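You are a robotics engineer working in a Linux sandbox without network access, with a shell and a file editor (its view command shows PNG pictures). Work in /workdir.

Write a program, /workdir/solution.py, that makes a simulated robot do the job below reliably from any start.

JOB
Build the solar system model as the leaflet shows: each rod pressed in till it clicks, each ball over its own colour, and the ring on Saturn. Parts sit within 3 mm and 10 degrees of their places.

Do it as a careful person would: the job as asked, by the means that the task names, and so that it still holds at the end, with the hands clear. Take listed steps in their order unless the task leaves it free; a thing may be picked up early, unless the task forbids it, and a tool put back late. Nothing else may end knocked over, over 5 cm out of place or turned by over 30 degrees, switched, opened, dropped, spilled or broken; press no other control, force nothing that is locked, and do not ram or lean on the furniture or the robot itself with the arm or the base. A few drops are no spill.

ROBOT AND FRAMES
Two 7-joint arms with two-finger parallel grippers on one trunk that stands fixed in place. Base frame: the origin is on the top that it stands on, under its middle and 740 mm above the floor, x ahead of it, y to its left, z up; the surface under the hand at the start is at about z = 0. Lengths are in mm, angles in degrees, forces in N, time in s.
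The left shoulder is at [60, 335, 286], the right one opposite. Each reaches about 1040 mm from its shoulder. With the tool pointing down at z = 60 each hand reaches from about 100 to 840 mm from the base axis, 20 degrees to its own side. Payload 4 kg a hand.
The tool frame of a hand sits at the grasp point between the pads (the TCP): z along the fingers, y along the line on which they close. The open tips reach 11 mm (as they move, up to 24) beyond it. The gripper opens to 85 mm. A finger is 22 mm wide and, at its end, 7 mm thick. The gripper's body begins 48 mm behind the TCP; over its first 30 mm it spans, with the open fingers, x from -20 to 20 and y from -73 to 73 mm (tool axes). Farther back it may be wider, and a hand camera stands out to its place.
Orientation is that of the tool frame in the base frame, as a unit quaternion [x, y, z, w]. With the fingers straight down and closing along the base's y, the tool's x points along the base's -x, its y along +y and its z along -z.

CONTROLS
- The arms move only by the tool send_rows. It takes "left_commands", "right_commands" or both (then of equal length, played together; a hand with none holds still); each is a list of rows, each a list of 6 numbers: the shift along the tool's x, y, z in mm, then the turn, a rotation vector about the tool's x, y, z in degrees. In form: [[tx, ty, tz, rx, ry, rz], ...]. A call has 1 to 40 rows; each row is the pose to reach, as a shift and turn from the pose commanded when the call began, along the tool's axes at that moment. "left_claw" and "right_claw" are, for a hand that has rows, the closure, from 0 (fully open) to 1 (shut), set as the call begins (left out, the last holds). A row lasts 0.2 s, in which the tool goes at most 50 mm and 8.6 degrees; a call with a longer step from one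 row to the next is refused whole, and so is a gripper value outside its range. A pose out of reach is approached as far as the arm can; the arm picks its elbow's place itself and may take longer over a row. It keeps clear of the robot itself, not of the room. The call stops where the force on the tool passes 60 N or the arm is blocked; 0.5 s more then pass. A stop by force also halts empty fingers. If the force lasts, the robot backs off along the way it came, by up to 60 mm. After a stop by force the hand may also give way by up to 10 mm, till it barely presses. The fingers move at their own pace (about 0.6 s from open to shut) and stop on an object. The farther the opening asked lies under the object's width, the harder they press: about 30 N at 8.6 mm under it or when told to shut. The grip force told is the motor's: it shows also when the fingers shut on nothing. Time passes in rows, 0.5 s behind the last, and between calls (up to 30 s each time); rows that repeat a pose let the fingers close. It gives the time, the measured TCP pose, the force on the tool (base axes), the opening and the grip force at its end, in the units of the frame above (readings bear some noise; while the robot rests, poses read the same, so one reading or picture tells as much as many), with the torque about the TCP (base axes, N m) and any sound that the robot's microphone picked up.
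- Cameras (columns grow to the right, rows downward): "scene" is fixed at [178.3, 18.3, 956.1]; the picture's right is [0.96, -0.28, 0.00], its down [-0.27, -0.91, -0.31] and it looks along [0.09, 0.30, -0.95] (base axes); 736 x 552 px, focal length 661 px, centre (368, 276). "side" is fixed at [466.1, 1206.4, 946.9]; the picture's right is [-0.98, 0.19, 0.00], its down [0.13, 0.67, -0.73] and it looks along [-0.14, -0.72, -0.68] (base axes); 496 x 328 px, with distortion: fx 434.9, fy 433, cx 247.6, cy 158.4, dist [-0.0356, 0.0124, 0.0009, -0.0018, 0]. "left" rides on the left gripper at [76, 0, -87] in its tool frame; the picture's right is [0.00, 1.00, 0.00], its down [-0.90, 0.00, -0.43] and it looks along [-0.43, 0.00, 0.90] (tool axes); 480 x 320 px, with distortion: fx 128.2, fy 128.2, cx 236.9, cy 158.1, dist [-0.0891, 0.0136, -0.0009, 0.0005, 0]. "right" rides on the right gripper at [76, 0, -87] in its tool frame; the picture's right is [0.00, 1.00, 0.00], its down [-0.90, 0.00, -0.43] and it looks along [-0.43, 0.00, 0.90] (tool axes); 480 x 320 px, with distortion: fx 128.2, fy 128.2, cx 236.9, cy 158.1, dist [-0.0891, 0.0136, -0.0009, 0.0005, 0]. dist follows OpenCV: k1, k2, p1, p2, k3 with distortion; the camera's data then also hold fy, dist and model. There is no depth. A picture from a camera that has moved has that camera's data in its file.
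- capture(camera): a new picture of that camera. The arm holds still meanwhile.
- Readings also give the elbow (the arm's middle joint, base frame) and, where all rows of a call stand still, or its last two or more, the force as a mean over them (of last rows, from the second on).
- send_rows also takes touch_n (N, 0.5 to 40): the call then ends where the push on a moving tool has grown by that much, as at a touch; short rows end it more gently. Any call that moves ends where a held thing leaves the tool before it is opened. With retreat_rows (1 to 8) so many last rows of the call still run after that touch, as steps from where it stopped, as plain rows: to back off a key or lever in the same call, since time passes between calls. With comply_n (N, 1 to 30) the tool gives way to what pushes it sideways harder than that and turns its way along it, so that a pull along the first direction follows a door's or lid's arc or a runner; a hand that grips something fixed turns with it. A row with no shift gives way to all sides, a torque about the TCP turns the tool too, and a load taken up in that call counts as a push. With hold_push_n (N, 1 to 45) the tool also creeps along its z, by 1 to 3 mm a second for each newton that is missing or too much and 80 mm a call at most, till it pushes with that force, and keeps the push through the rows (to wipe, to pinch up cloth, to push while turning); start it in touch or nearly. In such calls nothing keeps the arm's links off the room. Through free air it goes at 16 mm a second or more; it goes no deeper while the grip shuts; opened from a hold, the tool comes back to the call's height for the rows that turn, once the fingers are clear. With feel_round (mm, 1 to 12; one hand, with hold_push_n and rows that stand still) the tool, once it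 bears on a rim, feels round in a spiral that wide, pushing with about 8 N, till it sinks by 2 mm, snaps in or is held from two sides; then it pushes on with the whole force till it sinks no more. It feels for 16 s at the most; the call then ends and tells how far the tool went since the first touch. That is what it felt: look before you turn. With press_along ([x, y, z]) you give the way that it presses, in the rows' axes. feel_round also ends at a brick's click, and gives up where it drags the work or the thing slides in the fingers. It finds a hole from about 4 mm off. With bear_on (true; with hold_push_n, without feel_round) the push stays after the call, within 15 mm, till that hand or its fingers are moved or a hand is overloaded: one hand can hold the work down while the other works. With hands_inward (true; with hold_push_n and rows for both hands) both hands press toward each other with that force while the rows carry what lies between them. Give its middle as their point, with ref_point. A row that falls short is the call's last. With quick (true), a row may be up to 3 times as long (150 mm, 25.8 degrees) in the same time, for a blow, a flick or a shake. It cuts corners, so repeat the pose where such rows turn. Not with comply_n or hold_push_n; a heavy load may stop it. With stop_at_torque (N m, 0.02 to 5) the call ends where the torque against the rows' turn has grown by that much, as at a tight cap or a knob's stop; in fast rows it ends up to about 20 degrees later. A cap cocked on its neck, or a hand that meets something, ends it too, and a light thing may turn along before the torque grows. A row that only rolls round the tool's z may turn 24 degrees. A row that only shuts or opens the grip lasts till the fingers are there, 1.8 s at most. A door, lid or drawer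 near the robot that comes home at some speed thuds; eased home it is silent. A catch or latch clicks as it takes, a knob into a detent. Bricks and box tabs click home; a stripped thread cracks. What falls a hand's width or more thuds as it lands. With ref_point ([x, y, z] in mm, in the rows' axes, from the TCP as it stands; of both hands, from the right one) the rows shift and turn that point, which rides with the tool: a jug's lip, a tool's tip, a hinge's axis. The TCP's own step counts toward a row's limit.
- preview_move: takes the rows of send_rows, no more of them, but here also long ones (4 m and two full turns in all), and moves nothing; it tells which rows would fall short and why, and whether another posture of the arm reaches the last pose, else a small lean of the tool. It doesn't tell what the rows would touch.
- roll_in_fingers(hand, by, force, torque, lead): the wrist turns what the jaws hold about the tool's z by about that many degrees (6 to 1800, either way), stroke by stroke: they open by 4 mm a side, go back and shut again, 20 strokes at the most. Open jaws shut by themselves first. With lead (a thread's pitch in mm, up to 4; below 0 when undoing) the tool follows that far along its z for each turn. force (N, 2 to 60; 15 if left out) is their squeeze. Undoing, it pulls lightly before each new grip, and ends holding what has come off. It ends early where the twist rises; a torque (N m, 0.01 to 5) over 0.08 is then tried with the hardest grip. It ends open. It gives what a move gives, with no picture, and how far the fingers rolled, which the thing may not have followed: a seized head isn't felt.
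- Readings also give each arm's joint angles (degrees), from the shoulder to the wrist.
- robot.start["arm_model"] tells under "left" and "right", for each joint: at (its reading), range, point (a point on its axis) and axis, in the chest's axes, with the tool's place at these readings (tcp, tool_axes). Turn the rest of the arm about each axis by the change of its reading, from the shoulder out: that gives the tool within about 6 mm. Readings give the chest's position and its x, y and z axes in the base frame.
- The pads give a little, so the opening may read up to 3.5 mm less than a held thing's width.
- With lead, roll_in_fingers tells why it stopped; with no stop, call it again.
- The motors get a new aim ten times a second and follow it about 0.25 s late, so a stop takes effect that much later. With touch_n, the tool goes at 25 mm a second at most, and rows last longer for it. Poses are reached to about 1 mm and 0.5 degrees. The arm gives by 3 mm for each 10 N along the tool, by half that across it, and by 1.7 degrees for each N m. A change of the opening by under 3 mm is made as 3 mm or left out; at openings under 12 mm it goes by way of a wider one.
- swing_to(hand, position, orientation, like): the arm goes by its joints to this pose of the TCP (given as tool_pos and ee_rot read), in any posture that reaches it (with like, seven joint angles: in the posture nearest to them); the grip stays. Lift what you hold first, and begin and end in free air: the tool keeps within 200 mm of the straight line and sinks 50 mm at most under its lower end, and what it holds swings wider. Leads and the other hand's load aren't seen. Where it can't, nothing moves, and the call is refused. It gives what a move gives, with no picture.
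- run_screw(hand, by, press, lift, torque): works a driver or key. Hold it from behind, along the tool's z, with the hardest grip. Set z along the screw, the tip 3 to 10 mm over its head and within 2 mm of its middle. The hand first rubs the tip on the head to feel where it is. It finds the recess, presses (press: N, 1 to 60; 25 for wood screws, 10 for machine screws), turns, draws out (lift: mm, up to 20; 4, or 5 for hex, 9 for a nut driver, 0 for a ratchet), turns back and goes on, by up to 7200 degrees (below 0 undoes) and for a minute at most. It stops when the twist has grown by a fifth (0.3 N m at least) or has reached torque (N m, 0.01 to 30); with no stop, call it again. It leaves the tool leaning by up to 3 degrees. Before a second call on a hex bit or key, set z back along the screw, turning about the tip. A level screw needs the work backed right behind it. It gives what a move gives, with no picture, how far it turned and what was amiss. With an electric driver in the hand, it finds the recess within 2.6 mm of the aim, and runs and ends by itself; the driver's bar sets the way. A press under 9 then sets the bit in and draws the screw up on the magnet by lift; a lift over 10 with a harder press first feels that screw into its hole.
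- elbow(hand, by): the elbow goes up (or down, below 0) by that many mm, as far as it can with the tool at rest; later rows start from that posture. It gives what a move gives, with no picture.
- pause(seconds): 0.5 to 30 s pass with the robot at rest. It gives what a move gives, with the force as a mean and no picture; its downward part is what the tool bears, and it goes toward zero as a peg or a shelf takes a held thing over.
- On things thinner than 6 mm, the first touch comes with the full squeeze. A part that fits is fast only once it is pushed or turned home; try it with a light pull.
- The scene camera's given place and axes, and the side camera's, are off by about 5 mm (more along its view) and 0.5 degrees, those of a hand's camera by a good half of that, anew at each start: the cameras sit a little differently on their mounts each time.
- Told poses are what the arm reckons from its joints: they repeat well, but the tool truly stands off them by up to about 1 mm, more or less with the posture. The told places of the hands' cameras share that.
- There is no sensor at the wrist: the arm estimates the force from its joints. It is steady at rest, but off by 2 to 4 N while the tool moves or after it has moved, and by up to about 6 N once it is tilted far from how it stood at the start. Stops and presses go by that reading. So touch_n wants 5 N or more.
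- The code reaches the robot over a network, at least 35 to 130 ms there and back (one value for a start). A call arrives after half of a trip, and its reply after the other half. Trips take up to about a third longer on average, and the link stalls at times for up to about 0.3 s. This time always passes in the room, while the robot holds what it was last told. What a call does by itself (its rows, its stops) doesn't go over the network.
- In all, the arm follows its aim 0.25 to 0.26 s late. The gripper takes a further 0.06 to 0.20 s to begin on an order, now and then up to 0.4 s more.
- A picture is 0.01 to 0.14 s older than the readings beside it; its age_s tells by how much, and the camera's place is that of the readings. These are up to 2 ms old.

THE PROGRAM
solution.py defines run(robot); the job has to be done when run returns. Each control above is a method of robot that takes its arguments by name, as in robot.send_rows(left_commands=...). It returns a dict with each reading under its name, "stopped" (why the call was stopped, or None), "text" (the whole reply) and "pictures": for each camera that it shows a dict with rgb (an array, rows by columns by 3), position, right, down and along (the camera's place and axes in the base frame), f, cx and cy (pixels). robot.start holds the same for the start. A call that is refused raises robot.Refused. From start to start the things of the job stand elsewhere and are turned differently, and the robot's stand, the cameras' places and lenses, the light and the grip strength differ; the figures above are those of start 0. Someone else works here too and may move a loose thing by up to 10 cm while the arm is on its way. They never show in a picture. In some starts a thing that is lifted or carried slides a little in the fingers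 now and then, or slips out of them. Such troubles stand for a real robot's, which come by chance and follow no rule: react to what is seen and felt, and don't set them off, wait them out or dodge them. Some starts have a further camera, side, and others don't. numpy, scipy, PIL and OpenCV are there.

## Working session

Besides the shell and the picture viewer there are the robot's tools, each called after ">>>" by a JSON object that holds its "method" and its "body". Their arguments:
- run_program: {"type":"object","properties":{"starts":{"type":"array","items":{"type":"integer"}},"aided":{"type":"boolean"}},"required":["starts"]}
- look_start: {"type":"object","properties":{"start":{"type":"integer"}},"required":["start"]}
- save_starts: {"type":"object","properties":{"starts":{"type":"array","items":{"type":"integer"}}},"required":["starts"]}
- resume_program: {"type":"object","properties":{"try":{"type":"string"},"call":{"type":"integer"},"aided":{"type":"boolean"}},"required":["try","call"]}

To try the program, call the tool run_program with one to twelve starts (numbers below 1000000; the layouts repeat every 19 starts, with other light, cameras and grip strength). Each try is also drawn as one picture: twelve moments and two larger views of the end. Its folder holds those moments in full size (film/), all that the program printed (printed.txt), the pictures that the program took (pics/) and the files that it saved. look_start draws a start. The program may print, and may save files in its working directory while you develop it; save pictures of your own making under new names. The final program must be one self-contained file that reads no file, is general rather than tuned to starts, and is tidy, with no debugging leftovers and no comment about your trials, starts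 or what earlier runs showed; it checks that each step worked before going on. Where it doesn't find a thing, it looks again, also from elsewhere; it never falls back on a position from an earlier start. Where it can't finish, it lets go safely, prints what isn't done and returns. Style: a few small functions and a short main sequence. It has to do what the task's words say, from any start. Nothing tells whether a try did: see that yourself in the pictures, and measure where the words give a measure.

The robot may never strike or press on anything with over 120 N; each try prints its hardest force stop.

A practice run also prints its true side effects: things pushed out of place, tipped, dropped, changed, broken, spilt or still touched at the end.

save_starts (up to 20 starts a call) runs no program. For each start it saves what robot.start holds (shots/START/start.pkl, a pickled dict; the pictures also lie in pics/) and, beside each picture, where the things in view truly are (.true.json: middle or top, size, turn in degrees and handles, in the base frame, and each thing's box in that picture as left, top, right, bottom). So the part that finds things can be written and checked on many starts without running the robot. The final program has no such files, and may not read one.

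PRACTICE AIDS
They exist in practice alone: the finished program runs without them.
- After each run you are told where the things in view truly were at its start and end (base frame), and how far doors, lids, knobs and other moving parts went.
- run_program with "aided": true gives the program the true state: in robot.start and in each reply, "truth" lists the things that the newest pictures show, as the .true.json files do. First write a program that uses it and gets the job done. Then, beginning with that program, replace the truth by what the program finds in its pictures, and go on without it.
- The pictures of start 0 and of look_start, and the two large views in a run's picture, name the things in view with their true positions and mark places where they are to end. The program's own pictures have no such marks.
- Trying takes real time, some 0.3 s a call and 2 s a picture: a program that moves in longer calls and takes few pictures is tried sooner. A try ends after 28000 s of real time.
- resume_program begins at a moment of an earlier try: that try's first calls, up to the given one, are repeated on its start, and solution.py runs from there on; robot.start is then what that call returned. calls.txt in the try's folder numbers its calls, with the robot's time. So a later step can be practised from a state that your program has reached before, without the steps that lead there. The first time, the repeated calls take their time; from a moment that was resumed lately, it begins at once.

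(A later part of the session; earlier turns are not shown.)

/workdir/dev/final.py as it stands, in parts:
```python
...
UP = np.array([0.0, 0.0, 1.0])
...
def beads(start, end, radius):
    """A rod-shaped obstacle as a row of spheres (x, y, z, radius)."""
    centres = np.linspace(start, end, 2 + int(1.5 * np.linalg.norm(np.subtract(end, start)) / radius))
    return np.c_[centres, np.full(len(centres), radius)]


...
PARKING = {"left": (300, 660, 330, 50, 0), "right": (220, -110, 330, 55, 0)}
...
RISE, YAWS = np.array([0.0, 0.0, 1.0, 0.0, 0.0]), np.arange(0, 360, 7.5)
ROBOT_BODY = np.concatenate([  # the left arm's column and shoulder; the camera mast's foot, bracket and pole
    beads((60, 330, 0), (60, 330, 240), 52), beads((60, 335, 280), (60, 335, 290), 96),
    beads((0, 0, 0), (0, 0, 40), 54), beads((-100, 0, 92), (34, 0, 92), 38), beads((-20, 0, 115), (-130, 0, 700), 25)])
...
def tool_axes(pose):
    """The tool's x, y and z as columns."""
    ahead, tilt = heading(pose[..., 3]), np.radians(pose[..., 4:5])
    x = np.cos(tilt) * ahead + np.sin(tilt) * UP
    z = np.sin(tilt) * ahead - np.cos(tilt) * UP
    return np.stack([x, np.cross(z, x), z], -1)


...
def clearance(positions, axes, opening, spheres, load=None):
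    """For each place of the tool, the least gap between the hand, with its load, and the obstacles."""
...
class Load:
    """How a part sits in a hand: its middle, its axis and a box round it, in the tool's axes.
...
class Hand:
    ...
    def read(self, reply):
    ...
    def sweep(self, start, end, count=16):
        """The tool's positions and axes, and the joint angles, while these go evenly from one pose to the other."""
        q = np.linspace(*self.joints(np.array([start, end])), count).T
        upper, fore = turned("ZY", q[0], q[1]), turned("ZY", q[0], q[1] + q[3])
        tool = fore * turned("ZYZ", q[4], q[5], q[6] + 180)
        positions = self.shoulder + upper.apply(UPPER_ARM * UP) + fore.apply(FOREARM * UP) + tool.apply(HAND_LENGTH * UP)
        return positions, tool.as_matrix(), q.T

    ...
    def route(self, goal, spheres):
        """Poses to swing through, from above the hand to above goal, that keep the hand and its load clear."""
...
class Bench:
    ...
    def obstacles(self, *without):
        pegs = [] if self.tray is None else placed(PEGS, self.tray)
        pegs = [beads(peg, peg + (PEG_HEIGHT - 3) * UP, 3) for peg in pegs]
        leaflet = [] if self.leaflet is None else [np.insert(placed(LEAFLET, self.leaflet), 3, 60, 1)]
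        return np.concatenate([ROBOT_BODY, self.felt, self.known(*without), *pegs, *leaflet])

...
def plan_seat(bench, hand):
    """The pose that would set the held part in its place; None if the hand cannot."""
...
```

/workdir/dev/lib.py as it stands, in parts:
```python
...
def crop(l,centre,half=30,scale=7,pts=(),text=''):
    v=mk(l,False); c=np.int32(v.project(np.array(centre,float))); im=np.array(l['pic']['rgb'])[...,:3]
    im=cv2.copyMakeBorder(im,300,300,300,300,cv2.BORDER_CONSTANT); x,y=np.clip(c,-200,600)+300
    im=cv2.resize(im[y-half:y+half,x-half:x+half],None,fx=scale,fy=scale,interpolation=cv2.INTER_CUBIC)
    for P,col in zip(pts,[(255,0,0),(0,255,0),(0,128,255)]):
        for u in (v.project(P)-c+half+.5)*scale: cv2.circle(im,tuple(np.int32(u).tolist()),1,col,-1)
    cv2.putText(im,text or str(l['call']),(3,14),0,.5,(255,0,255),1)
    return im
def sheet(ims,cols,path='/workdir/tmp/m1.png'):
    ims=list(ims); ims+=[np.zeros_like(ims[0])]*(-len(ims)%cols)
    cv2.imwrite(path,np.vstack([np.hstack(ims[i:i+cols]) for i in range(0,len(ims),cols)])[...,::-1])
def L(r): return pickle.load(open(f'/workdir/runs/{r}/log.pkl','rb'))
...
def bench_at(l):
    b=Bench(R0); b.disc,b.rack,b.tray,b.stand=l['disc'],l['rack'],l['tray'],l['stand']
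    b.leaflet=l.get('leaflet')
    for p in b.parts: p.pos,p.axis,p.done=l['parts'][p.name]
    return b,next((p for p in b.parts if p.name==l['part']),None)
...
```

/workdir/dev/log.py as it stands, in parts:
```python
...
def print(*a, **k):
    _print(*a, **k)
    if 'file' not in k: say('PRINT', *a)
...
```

```bash
cd /workdir && awk '/== grey rod of mercury/{f=1} /== black rod of saturn/{f=0} f' runs/025_start17/trace.txt | cut -c1-240; awk '/== neptune ball/{f=1} /== uranus ball/{f=0} f' runs/025_start18/trace.txt | cut -c1-240
```

```text
[195 363] == grey rod of mercury
[207 377]    fit 3v score 0.60 sup 0.99 [488.  579.2  46. ]  moved [ 0.6 -0.6  0. ] true None
[214 388]    took left [488.  579.2 100.6   0.    0. ] open 8.0 hold [-0.1  0.  25.1] -0.2
[216 392]    ! stopped (left hand): the held thing left the tool; the commanded pose is now the measured one
[216 392] PRINT grey rod of mercury: it slipped out of the fingers
[219 397] == grey rod of mercury
[220 397]    disc [-0.2  1.1 -2.9  0.4]
[221 397]    search 0.81 [291. 393.  28.] [0.82, 0.57, 0.0] None
[235 439]    fit 5v score 0.71 sup 0.83 [291.7 394.8  30.6] [0.81, 0.59, -0.0] moved [-0.3  0.8 -1.4] true None
[235 439]    turn left [305.2 404.7  50.8  36.2  -8. ] -8.0
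[236 444]    turn left [305.2 404.7  50.8  36.2  -8. ] -8.0
[242 461]    took left [305.2 404.7  80.8  36.2  -8. ] open 8.0 hold [-13.6   0.   25. ] 81.8
[249 476]    put [322.  168.1  71.8  15.   -8. ] [305.4 163.8   4. ] [0.97, 0.26, 0.0]
[272 527]    fit 5v score 0.65 sup 0.82 [305.8 163.5   3.3] [0.97, 0.26, 0.01] moved [ 0.4  0.7 -0.7] true None
[272 527]    turn left [332.7 170.7  27.2  15.  -38. ] 52.0
[275 540]    turn left [332.7 170.7  27.2  15.  -38. ] 52.0
[280 551]    took left [332.7 170.7  57.2  15.  -38. ] open 8.0 hold [-7.8  0.  34.9] 52.0
[280 551]    via left [332.7 170.7 117.2  15.  -38. ] [356.7 503.1 250.   15.  -38. ] [488.  602.  146.6 270.   52. ]
[286 572]    hops (0.3,-0.1)-2.8n
[288 576]    put [488.  602.  117.6 270.   52. ] [488.2 579.3  46.1] [0.0, 0.0, 1.0]
[308 622]    fit 5v score 0.54 sup 0.95 [488.3 579.   46.9]  moved [ 1.1 -0.8  0.9] true None
[319 637]    fit 3v score 0.50 sup 0.98 [488.9 579.   46.4]  moved [ 0.1 -0.4  0.4] true None
[325 646]    took left [488.9 579.  101.1   0.    0. ] open 8.0 hold [ 0.1  0.  24.8] -0.1
[329 650]    disc [-0.2 -0.7  0.4  0. ]
[329 650]    seat [324.6 417.2  73.8  15.   -0.1]
[331 657]    hops (0.4,0.5)0.3
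[346 675]    press [15.  0.] 14.2/-1 0.1/-1 -0.2/3 -0.4/10 -0.4/16 -0.5/21 -0.6/28 -0.6/33 -0.9/41 -0.9/46 -0.7/54 12.2/-2
[346 675] PRINT grey rod of mercury: it did not click, so it is tried the other way up
[349 681] == grey rod of mercury
[368 720]    fit 5v score 0.53 sup 0.60 [324.2 417.7  49.4]  moved [-0.5  0.5  0.4] true None
[368 720]    turn left [345.1 417.7  82.9   0.  -38. ] 52.0
[380 740]    fit 3v score 0.70 sup 0.89 [324.9 417.3  49.3]  moved [0.1 0.1 0.3] true None
[380 740]    turn left [345.7 417.3  82.8   0.  -38. ] 52.0
[386 750]    took left [345.7 417.3 112.8   0.  -38. ] open 8.0 hold [ 4.6  0.  39.4] 141.9
[388 759]    ! heard: thud | stopped (left hand): the held thing left the tool; the commanded pose is now the measured one
[388 759] PRINT grey rod of mercury: it slipped out of the fingers
[389 765] == grey rod of mercury
[390 765]    disc [ 0.1  1.7 -2.9  0.3]
[391 765]    search 0.82 [567. 591.   4.] [-0.5, 0.87, 0.0] None
[409 809]    fit 5v score 0.73 sup 0.94 [569.6 591.2   3.2] [-0.48, 0.87, -0.01] moved [-0.4  1.2 -0.8] true None
[409 809]    turn left [556.1 615.6  27.2 119.  -38. ] 52.0
[410 812]    turn left [556.1 615.6  27.2 119.  -38. ] 52.0
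[417 831]    took left [556.1 615.6  57.2 119.  -38. ] open 8.0 hold [-7.6  0.  35.7] 52.1
[422 852]    hops (0.1,0.2)-3.0n
[424 855]    put [488.  602.7 117.9 270.   52. ] [488.2 579.4  46. ] [0.0, 0.0, 1.0]
[444 902]    fit 5v score 0.46 sup 0.86 [487.9 578.8  46.5]  moved [ 0.7 -2.6  0.5] true None
[455 917]    fit 3v score 0.49 sup 0.99 [488.  579.1  45.9]  moved [-0.4 -0.2 -0.1] true None
[461 926]    took left [488.  579.1 100.5   0.    0. ] open 8.0 hold [-0.  -0.  24.9] 0.2
[465 930]    disc [ 0.1 -0.1  0.1  0. ]
[465 930]    seat [324.7 417.2  73.9  15.    0.2]
[467 937]    hops (0.4,0.5)-0.0
[482 955]    press [15.  0.] 14.6/-2 0.0/-1 -0.3/4 -0.3/12 -0.3/17 -0.4/22 -0.6/29 -0.5/34 -0.6/42 -0.6/47 -0.7/55 12.4/-2
[482 955] PRINT grey rod of mercury: it did not click, so it is tried the other way up
[485 961] == grey rod of mercury
[504 1000]    fit 5v score 0.54 sup 0.67 [324.4 417.3  49.9]  moved [-0.4  0.1  0.9] true None
[504 1000]    turn left [345.3 417.3  83.3   0.  -38. ] 52.0
[516 1020]    fit 3v score 0.69 sup 0.89 [324.7 417.4  49.4]  moved [-0.2  0.2  0.4] true None
[516 1020]    turn left [345.5 417.4  82.8   0.  -38. ] 52.0
[522 1029]    took left [345.5 417.4 112.8   0.  -38. ] open 8.0 hold [ 4.3  0.  38.9] 142.1
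[529 1050]    put [568.8 631.8  69.7 300.   52. ] [585.7 603.4   4. ] [0.5, -0.87, -0.0]
[549 1094]    fit 5v score 0.73 sup 0.94 [585.7 602.7   3. ] [-0.5, 0.87, 0.01] moved [-0.4  0.3 -1. ] true None
[549 1094]    turn left [599.6 578.6  27.2 -60.  -38. ] 52.0
[550 1097]    turn left [599.6 578.6  27.2 -60.  -38. ] 52.0
[557 1109]    took left [599.6 578.6  57.2 -60.  -38. ] open 8.0 hold [-7.5 -0.  35.5] 52.0
[562 1125]    hops (0.1,0.4)-3.1n
[564 1128]    put [488.  602.6 117.8 270.   52. ] [488.2 579.6  46. ] [0.0, 0.0, 1.0]
[584 1174]    fit 5v score 0.61 sup 0.92 [488.7 580.   46.2]  moved [ 1.5 -0.1  0.2] true None
[595 1189]    fit 3v score 0.60 sup 0.99 [488.5 579.3  45.7]  moved [ 0.8  0.3 -0.3] true None
[601 1198]    took left [488.5 579.3 100.4   0.    0. ] open 8.0 hold [-0.2  0.  24.3] 0.0
[605 1203]    disc [-0.1 -0.2  0.  -0. ]
[605 1203]    seat [325.  417.1  73.3  15.    0. ]
[608 1210]    hops (0.1,0.3)3.4 (0.4,0.4)1.2n
[615 1220]    ! heard: snap
[616 1221]    press [15.  0.] 15.5/-0 0.8/2 0.6/7 -0.3/12 11.6/-2
[339 567] == neptune ball
[349 585]    fit 3v score 0.90 sup 1.00 [ 45.6 207.9  27.5]  moved [-0.8  0.3  0.2] true None
[355 597]    took right [ 49.6 207.4  67.6 172.5  45. ] open 31.9 hold [-4.5 -0.   9.7] 44.9
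[355 597] PRINT neptune ball: the right hand did not get there (it found no way there; nothing moved)
[356 599]    via right [ 49.6 207.2 113.  172.4  44.9] [189.6 189.2 190.  172.4  44.9] [180.9 290.2 215.4 105.   45. ]
[363 618]    put [180.9 290.2  70.6 105.   45. ] [179.9 294.3  15.5] [0.0, 0.0, 1.0]
[363 618]    via right [180.9 290.2  70.6 105.   45. ] [282.2 178.9 190.  105.   45. ] [ 220. -110.  330.   55.    0.]
[365 628] == neptune ball
[382 652]    fit 5v score 0.74 sup 0.96 [180.2 294.9  15.6]  moved [-0.3 -0.9  0.2] true None
[382 652]    hole 5v dark 0.18 tilt 73 [-0.89, -0.34, 0.29] believed [0.0, 0.0, 1.0] true None
[391 674]    fit 2v score 0.88 sup 1.00 [179.9 294.1  15.6]  moved [-0.8  0.2  0.2] true None
[396 684]    took right [182.4 294.1  57.1 180.   25. ] open 32.5 hold [-2.9  0.  11.5] 25.0
[396 684]    via right [182.4 294.1  57.1 180.   25. ] [246.9 256.4 130.  180.   25. ] [274.5 240.2 194.   45.   25. ]
[400 696]    fit 1v score 0.88 sup 0.94 [275.9 241.1 121.9]  moved [-0.4 -1.  -0.2] true None
[400 696]    disc [-0.2 -1.1  0.5  0.2]
[400 696]    seat [275.  239.8  75.3  45.   25. ]
[402 704]    hops (0.1,-0.5)-0.3
[405 707]    fit 1v score 0.88 sup 0.95 [276.4 240.6  62.4]  moved [ 0.2  0.2 -1.3] true None
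```

```bash
cd /workdir && cat > tmp/v.py <<'E'
exec(open('/workdir/dev/lib.py').read())
ls=L('025_start14')
sel=[l for l in ls if 315<l['call']<416]
ims=[]
for l in sel:
    if l['call']<386:
        ims.append(crop(l,(130,195,24),half=45 if l['hand']=='scene' else 80,scale=1,pts=[np.array([[97,228,24.]]),np.array([[167,166,25.]])],text=f"{l['call']} {l['hand']}"))
        ims[-1]=cv2.resize(ims[-1],(320,320))
sheet(ims,5)
print(len(ims))
E
python3 tmp/v.py
```

```text
15
```

View /workdir/tmp/m1.png

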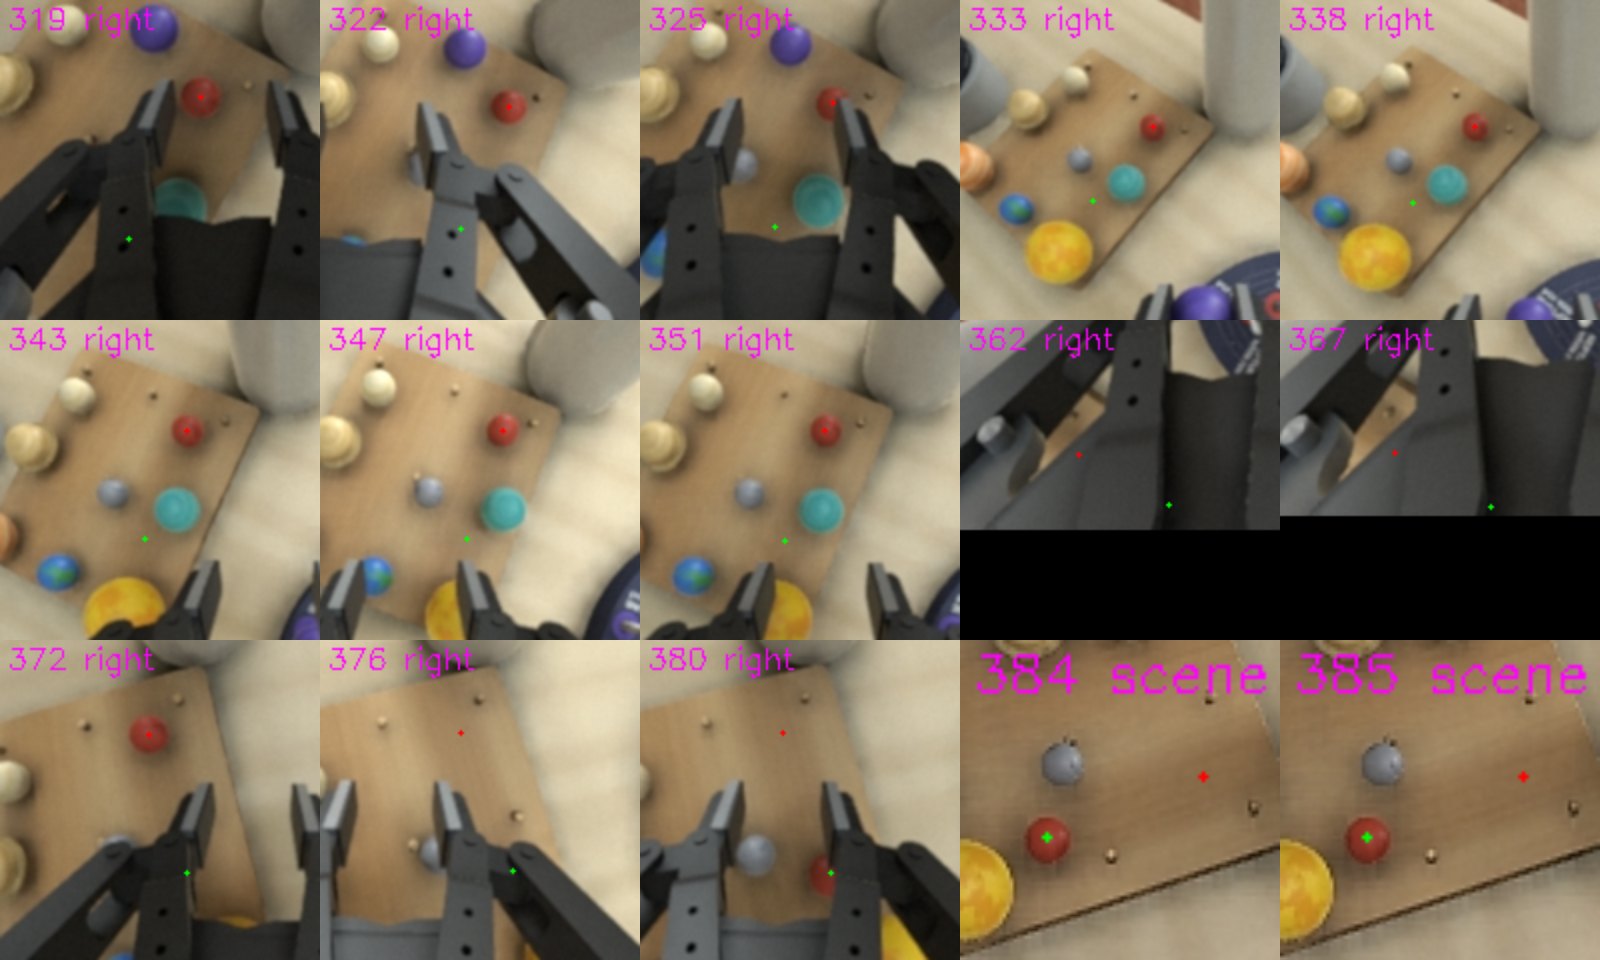

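```bash
cd /workdir && sed -n 368,382p runs/025_start14/calls.txt | cut -c1-220; cat > tmp/v.py <<'E'
exec(open('/workdir/dev/lib.py').read())
ls=L('025_start14')
for l in ls:
    if l['call'] in (367,372,376,380):
        print(l['call'],l['pos'],l['opening'],clearance(l['pos'][None],l['R'][None],l['opening'],np.array([[97,228,24,13.]])))
sel=[l for l in ls if 385<l['call']<416]
ims=[crop(l,(167,166,25),half=22,scale=8,text=f"{l['call']} {l['hand']}") for l in sel]
sheet(ims,4)
print(len(ims))
E
python3 tmp/v.py
```

```text
368 624.2 s send_rows
369 625.4 s send_rows
370 631.4 s swing_to
371 632.6 s send_rows
372 632.7 s capture
373 633.9 s send_rows
374 636.1 s swing_to
375 637.2 s send_rows
376 637.3 s capture
377 638.5 s send_rows
378 640.0 s swing_to
379 641.0 s send_rows
380 641.1 s capture
381 642.9 s send_rows
382 644.5 s send_rows
367 [271.5 376.5 120.3] 47.5 [113.5]
372 [185.5 216.6  71.4] 39.5 [51.7]
376 [ 86.  160.   71.6] 39.5 [37.]
380 [124.9 182.   71.2] 39.5 [37.9]
8
```

View /workdir/tmp/m1.png

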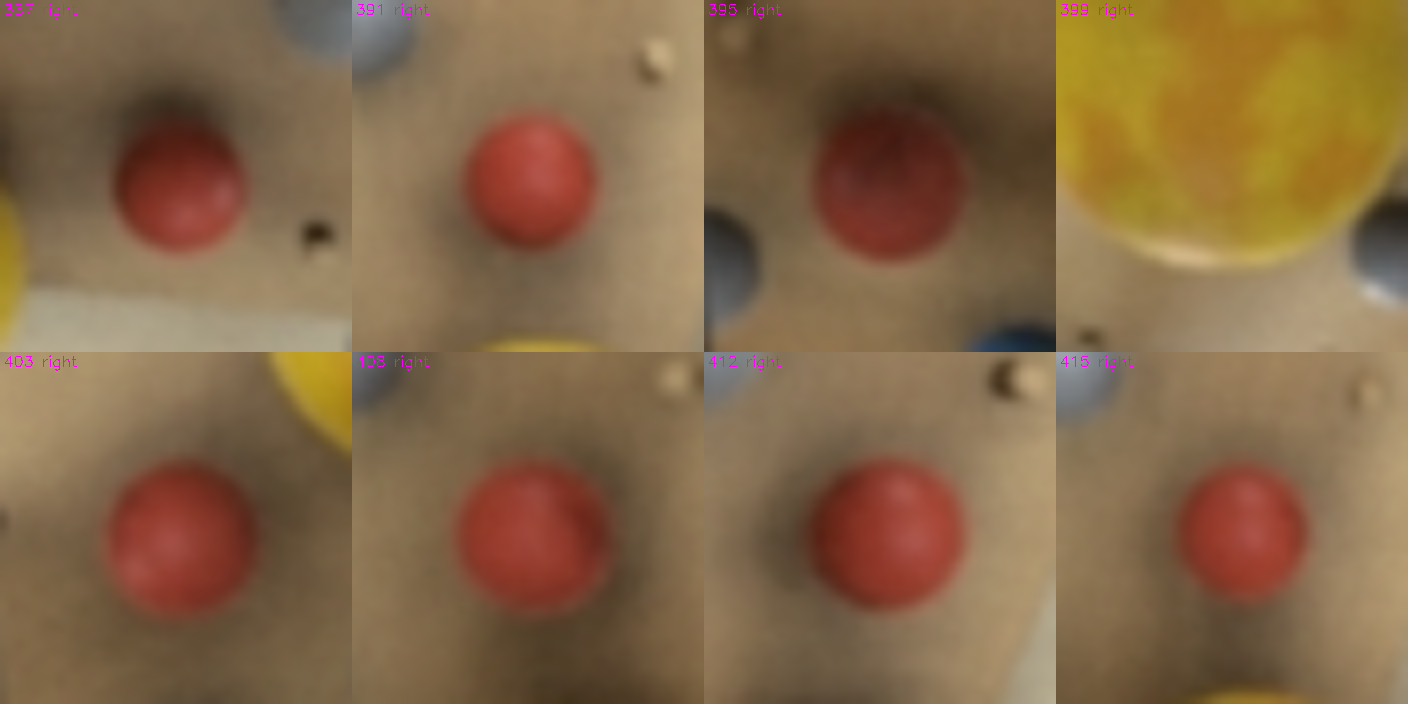

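```bash
cd /workdir && cat dev/resume.py dev/ed.py dev/t_dry.py dev/x_slip.py dev/x_rods.py
```

```text
# usage: resume.py RUN CALL [names of parts to do, in order] -> dev/x_res.py
import sys, base64
exec(open('/workdir/dev/lib.py').read())
run, call, order = sys.argv[1], int(sys.argv[2]), sys.argv[3:]
ls = [l for l in L(run) if l['call'] <= call]; last = ls[-1]
first = [l for l in ls if l['hand'] == 'scene' and l['part'] is None][-1]
after = next(l for l in ls if l['part'])
mounts = last.get('mounts') or {h: next((l['mount'] for l in ls[::-1] if l['hand'] == h), np.zeros(6)) for h in ('left', 'right')}
def pp(v): return (v[0], v[1], v[2]) if len(v) == 3 else (v[0], UP, v[1])
pic = dict(first['pic']); png = base64.b64encode(cv2.imencode('.png', np.array(pic.pop('rgb')))[1]).decode()
def lit(x):
    if isinstance(x, np.ndarray): return f'np.array({x.tolist()})'
    if isinstance(x, dict): return '{' + ', '.join(f'{k!r}: {lit(v)}' for k, v in x.items()) + '}'
    if isinstance(x, (tuple, list)): return '[' + ', '.join(map(lit, x)) + ']'
    return repr(x.item() if isinstance(x, np.generic) else x)
S = dict(nests=last["nests"], leaflet=last["leaflet"], disc=last['disc'], rack=last['rack'], tray=last['tray'], stand=last['stand'], scene_mount=first['mount'], mounts=mounts, pic=pic,
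         parts={k: pp(v) for k, v in last['parts'].items()}, first={k: pp(v) for k, v in after['parts'].items()})
open('/workdir/dev/x_res.py', 'w').write(f'''
S = {lit(S)}
PNG = {png!r}
def restore(robot):
    import base64
    b = Bench(robot)
    b.disc, b.rack, b.tray, b.stand, b.scene_mount = (S[k] for k in ('disc', 'rack', 'tray', 'stand', 'scene_mount'))
    for k, h in b.hands.items(): h.mount = S['mounts'][k]
    b.first_view = View(dict(S['pic'], rgb=cv2.imdecode(np.frombuffer(base64.b64decode(PNG), np.uint8), cv2.IMREAD_UNCHANGED)), b.scene_mount)
    for p in b.parts: p.pos, p.axis, p.done = S['first'][p.name]
    b.first_view.hide(b.known())
    for p in b.parts: p.pos, p.axis, p.done = S['parts'][p.name]
    for r, n in zip(b.rods, S["nests"]): r.nest = n
    b.leaflet = S["leaflet"]
    return b
''')
print({k: (v[0] if v[0] is None else v[0].round().tolist(), v[2]) for k, v in S['parts'].items()})
def sub(f, a, b):
    s=open(f).read(); assert s.count(a)==1,(f,a,s.count(a)); open(f,'w').write(s.replace(a,b))
def between(f, a, b, new):
    s=open(f).read(); i=s.index(a); j=s.index(b,i); open(f,'w').write(s[:i]+new+s[j:])
P1,P2,P3,P4=('/workdir/dev/'+n for n in ('p1_kit.py','p2_see.py','p3_move.py','p4_job.py'))
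# dry run of all moves on saved starts, without the simulator
import sys,pickle,json,glob,time
exec(open('dev/final.py').read())
np.set_printoptions(precision=0,suppress=True,linewidth=200)
G=globals(); CUR={}
def swing(h,goal):
    P,A,Q=h.sweep(h.pose,goal,48); b=CUR['b']; sp=CUR['sp']; loose=sp[len(ROBOT_BODY):] if len(sp)>len(ROBOT_BODY) else ROBOT_BODY
    global BOUNDS; B=BOUNDS; BOUNDS=np.array([[0,0,-1,500.]])
    gl=clearance(P,A,h.opening,loose,h.load); gb=clearance(P,A,h.opening,ROBOT_BODY,h.load); BOUNDS=B
    gw=clearance(P,A,h.opening,np.array([[9e3,0,0,1]]),None)
    if gl.min()<12 or gb.min()<2 or gw.min()<5: CUR['out'].append(f"   {CUR['p']} {h.side[0]} {h.pose}->{goal} loose {gl.min():.0f}@{gl.argmin()} body {gb.min():.0f}@{gb.argmin()} bounds {gw.min():.0f}")
    CUR['n']+=1; setp(h,goal)
def setp(h,p): h.pose=p; h.pos=p[:3]; h.axes=h.frame=tool_axes(p); h.stopped=None; CUR['bend']=max(CUR['bend'],h.joints(p[None])[0,3])
def push(h,shift,step=1,**k): setp(h,h.pose+np.r_[shift,0,0])
def grip(h,o): h.load=None; h.opening=o if o else CUR['w']-.5
_route=Hand.route
def route(h,g,sp):
    CUR['sp']=sp; r=_route(h,g,sp); CUR['via']+=len(r)>2; return r
class V: hide=lambda *a:0
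Hand.swing,Hand.push,Hand.grip,Hand.look,Hand.route=swing,push,grip,lambda h:V(),route
locate=lambda *a:None; disc_in=lambda v,g:g; slide=lambda *a:0; fit_part=lambda *a:1
def lower_in(h,p,s): setp(h,s); return True
_ph=press_home
def press_home(b,h,r): h.clicked=True; CUR['w']=.5; return _ph(b,h,r)
_pd=plan_direct
def plan_direct(b,p,hs):
    r=_pd(b,p,hs)
    if r is None: CUR['out'].append(f'   NO PLAN {p.name}')
    elif len(hs)>1 and isinstance(p,Ball): CUR['plans'].append(f"{p.name[:3]}:{r[0].side[0]}{r[1][4]:.0f}")
    return r
for i in (map(int,sys.argv[1:]) if sys.argv[1:] else range(19)):
    s=pickle.load(open(f'shots/{i}/start.pkl','rb')); T={t['name']:t for f in glob.glob(f'shots/{i}/pics/*.true.json') for t in json.load(open(f))['things']}
    class R: start=s
    b=Bench(R); t0=time.time(); CUR.update(b=b,out=[],n=0,via=0,bend=0,p='start',plans=[])
    d=T['orbit disc']; b.disc=np.r_[d['centre'][:2],24,d['yaw']]; b.rack=np.array([452.5,544.4,6,315]); b.tray=np.array([106,148,12,135.])
    for r,hole in zip(b.rods,placed(RACK_HOLES,b.rack)): r.pos=hole+r.foot*UP
    for p in b.parts[9:]: p.pos=np.array(T['planet ring' if p.name=='ring' else p.name]['centre'],float)
    b.stand=b.ring.pos; b.leaflet=spot_leaflet(View(s['pictures']['scene']))
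    b.park(*b.hands.values())
    for h in b.hands.values():
        poses, spheres = poses_at(b.disc[:3], [5, 0, 135], range(-20, 41, 10)), b.obstacles()
        list(look_around(b, h, poses[h.rate(poses, h.opening, spheres, 45, [0]) < 0.8], spheres))
    b.park(*b.hands.values())
    for p in b.parts:
        CUR.update(p=p.name,w=p.width)
        try: install(b,p)
        except Setback as e: CUR['out'].append(f'   SETBACK {p.name} {e}'); break
    b.park(*b.hands.values())
    print(i,f"swings {CUR['n']} vias {CUR['via']} bend {CUR['bend']:.1f} {time.time()-t0:.0f}s",*CUR['plans']); print('\n'.join(CUR['out']),end='\n' if CUR['out'] else '',flush=True)

RNG = {}
_carry = carry
def carry(bench, hand, part):
    rng = RNG.setdefault('r', np.random.default_rng(int(abs(bench.robot.start['left_tool_pos'][0]) * 10) + SEED))
    if RNG.setdefault(part.name, 0) == 0 and WANT(part) and rng.random() < CHANCE:
        frac = rng.uniform(0.0, 1.0)
        start, goal = hand.pos + hand.axes @ hand.load.middle, bench.goal(part)
        at = start + frac * (goal - start); at[2] = max(start[2], goal[2] + part.entry) + rng.uniform(15, 60)
        way = unit((goal - start) * [1, 1, 0])
        pose = best_pose(hand, poses_at(at - 30 * way, hand.load.middle, [hand.load.tilt]), 60, bench.obstacles())[0]
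        hand.travel(pose, bench.obstacles())
        hand.load = None
        hand.push(50 * way, step=14, **{f'{hand.side}_claw': max(0.0, 1 - open_for(part) / 85)})
        RNG[part.name] = 1
        say('DROP', part.name, at)
        raise Setback('practice drop')
    RNG[part.name] = 1
    return _carry(bench, hand, part)

SEED, CHANCE, WANT = 1, 0.5, lambda p: isinstance(p, Rod)
def _run(robot):
    b = Bench(robot)
    if insist(b, "getting ready", get_ready):
        for p in b.rods:
            if not insist(b, p.name, install, p, attempts=5): insist(b, p.name, let_go)
    insist(b, "clearing", let_go)
    print('not done', [p.name for p in b.rods if not p.done])
```

```bash
cd /workdir && cat > tmp/v.py <<'E'
exec(open('/workdir/dev/lib.py').read())
ls=L('025_start18')
l=[l for l in ls if l['call']==349][0]
b,p=bench_at(l)
h=b.hands['right']; h.pose=np.array([49.6,207.4,67.6,172.5,45]); h.opening=31.9; h.axes=tool_axes(h.pose)
p.pos=np.array([45.6,207.9,27.5+30]); h.load=Load(p,h.pose[:3],h.axes,45); p.pos=None
seat=plan_seat(b,h); print(seat)
r=h.route(seat+(p.entry+40)*RISE,b.obstacles()); print(r)
P,A,q=h.sweep(*r[:2])
print(clearance(P,A,32,ROBOT_BODY,h.load)); print(q[[0,-1]]); print(P)
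# start 14: distance of the refused left poses from the parked right hand
park=np.array(PARKING['right'][:3],float); sph=beads(park,park+310*UP,50)
for pose in ([301.7,99.1,27.1,255,-38],[305.5,103.5,28.7,277.5,-20],[296,109.5,28.4,187.5,-26]):
    ps=np.array(pose,float)+np.outer((0,45,100,150),RISE); print(pose,clearance(ps[:,:3],tool_axes(ps),40,sph))
E
python3 tmp/v.py
```

```text
[272.4 240.2  73.8  22.5  45. ]
[array([ 49.6, 207.4,  67.6, 172.5,  45. ]), array([272.4, 240.2, 282.5,  22.5,  45. ])]
[ 9.7 15.1 15.9 20.3 26.1 27.7 24.6 17.7 13.1 13.2 18.9 31.2 46.7 47.5 37.7 31.4]
[[  68.1   55.7    0.    83.3   48.9   65.3 -135.6]
 [  88.9   30.5    0.    87.4  -52.8   54.4   95.7]]
[[ 49.6 207.4  67.6]
 [ 55.8 188.9  63.7]
 [ 66.  172.8  61.3]
 [ 79.7 159.7  61. ]
 [ 96.3 149.7  62.9]
 [115.  143.2  67.5]
 [135.2 140.2  74.9]
 [156.2 140.7  85.3]
 [177.2 144.7  98.9]
 [197.5 151.8 115.8]
 [216.5 161.8 135.9]
 [233.6 174.4 159.3]
 [248.1 189.  185.9]
 [259.7 205.3 215.4]
 [267.9 222.5 247.7]
 [272.4 240.2 282.5]]
[301.7, 99.1, 27.1, 255, -38] [-13.9 -49.4 -50.  -50. ]
[305.5, 103.5, 28.7, 277.5, -20] [25.1 29.6 28.8 28.3]
[296, 109.5, 28.4, 187.5, -26] [ 22.4  67.4 111.7 111.7]
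```

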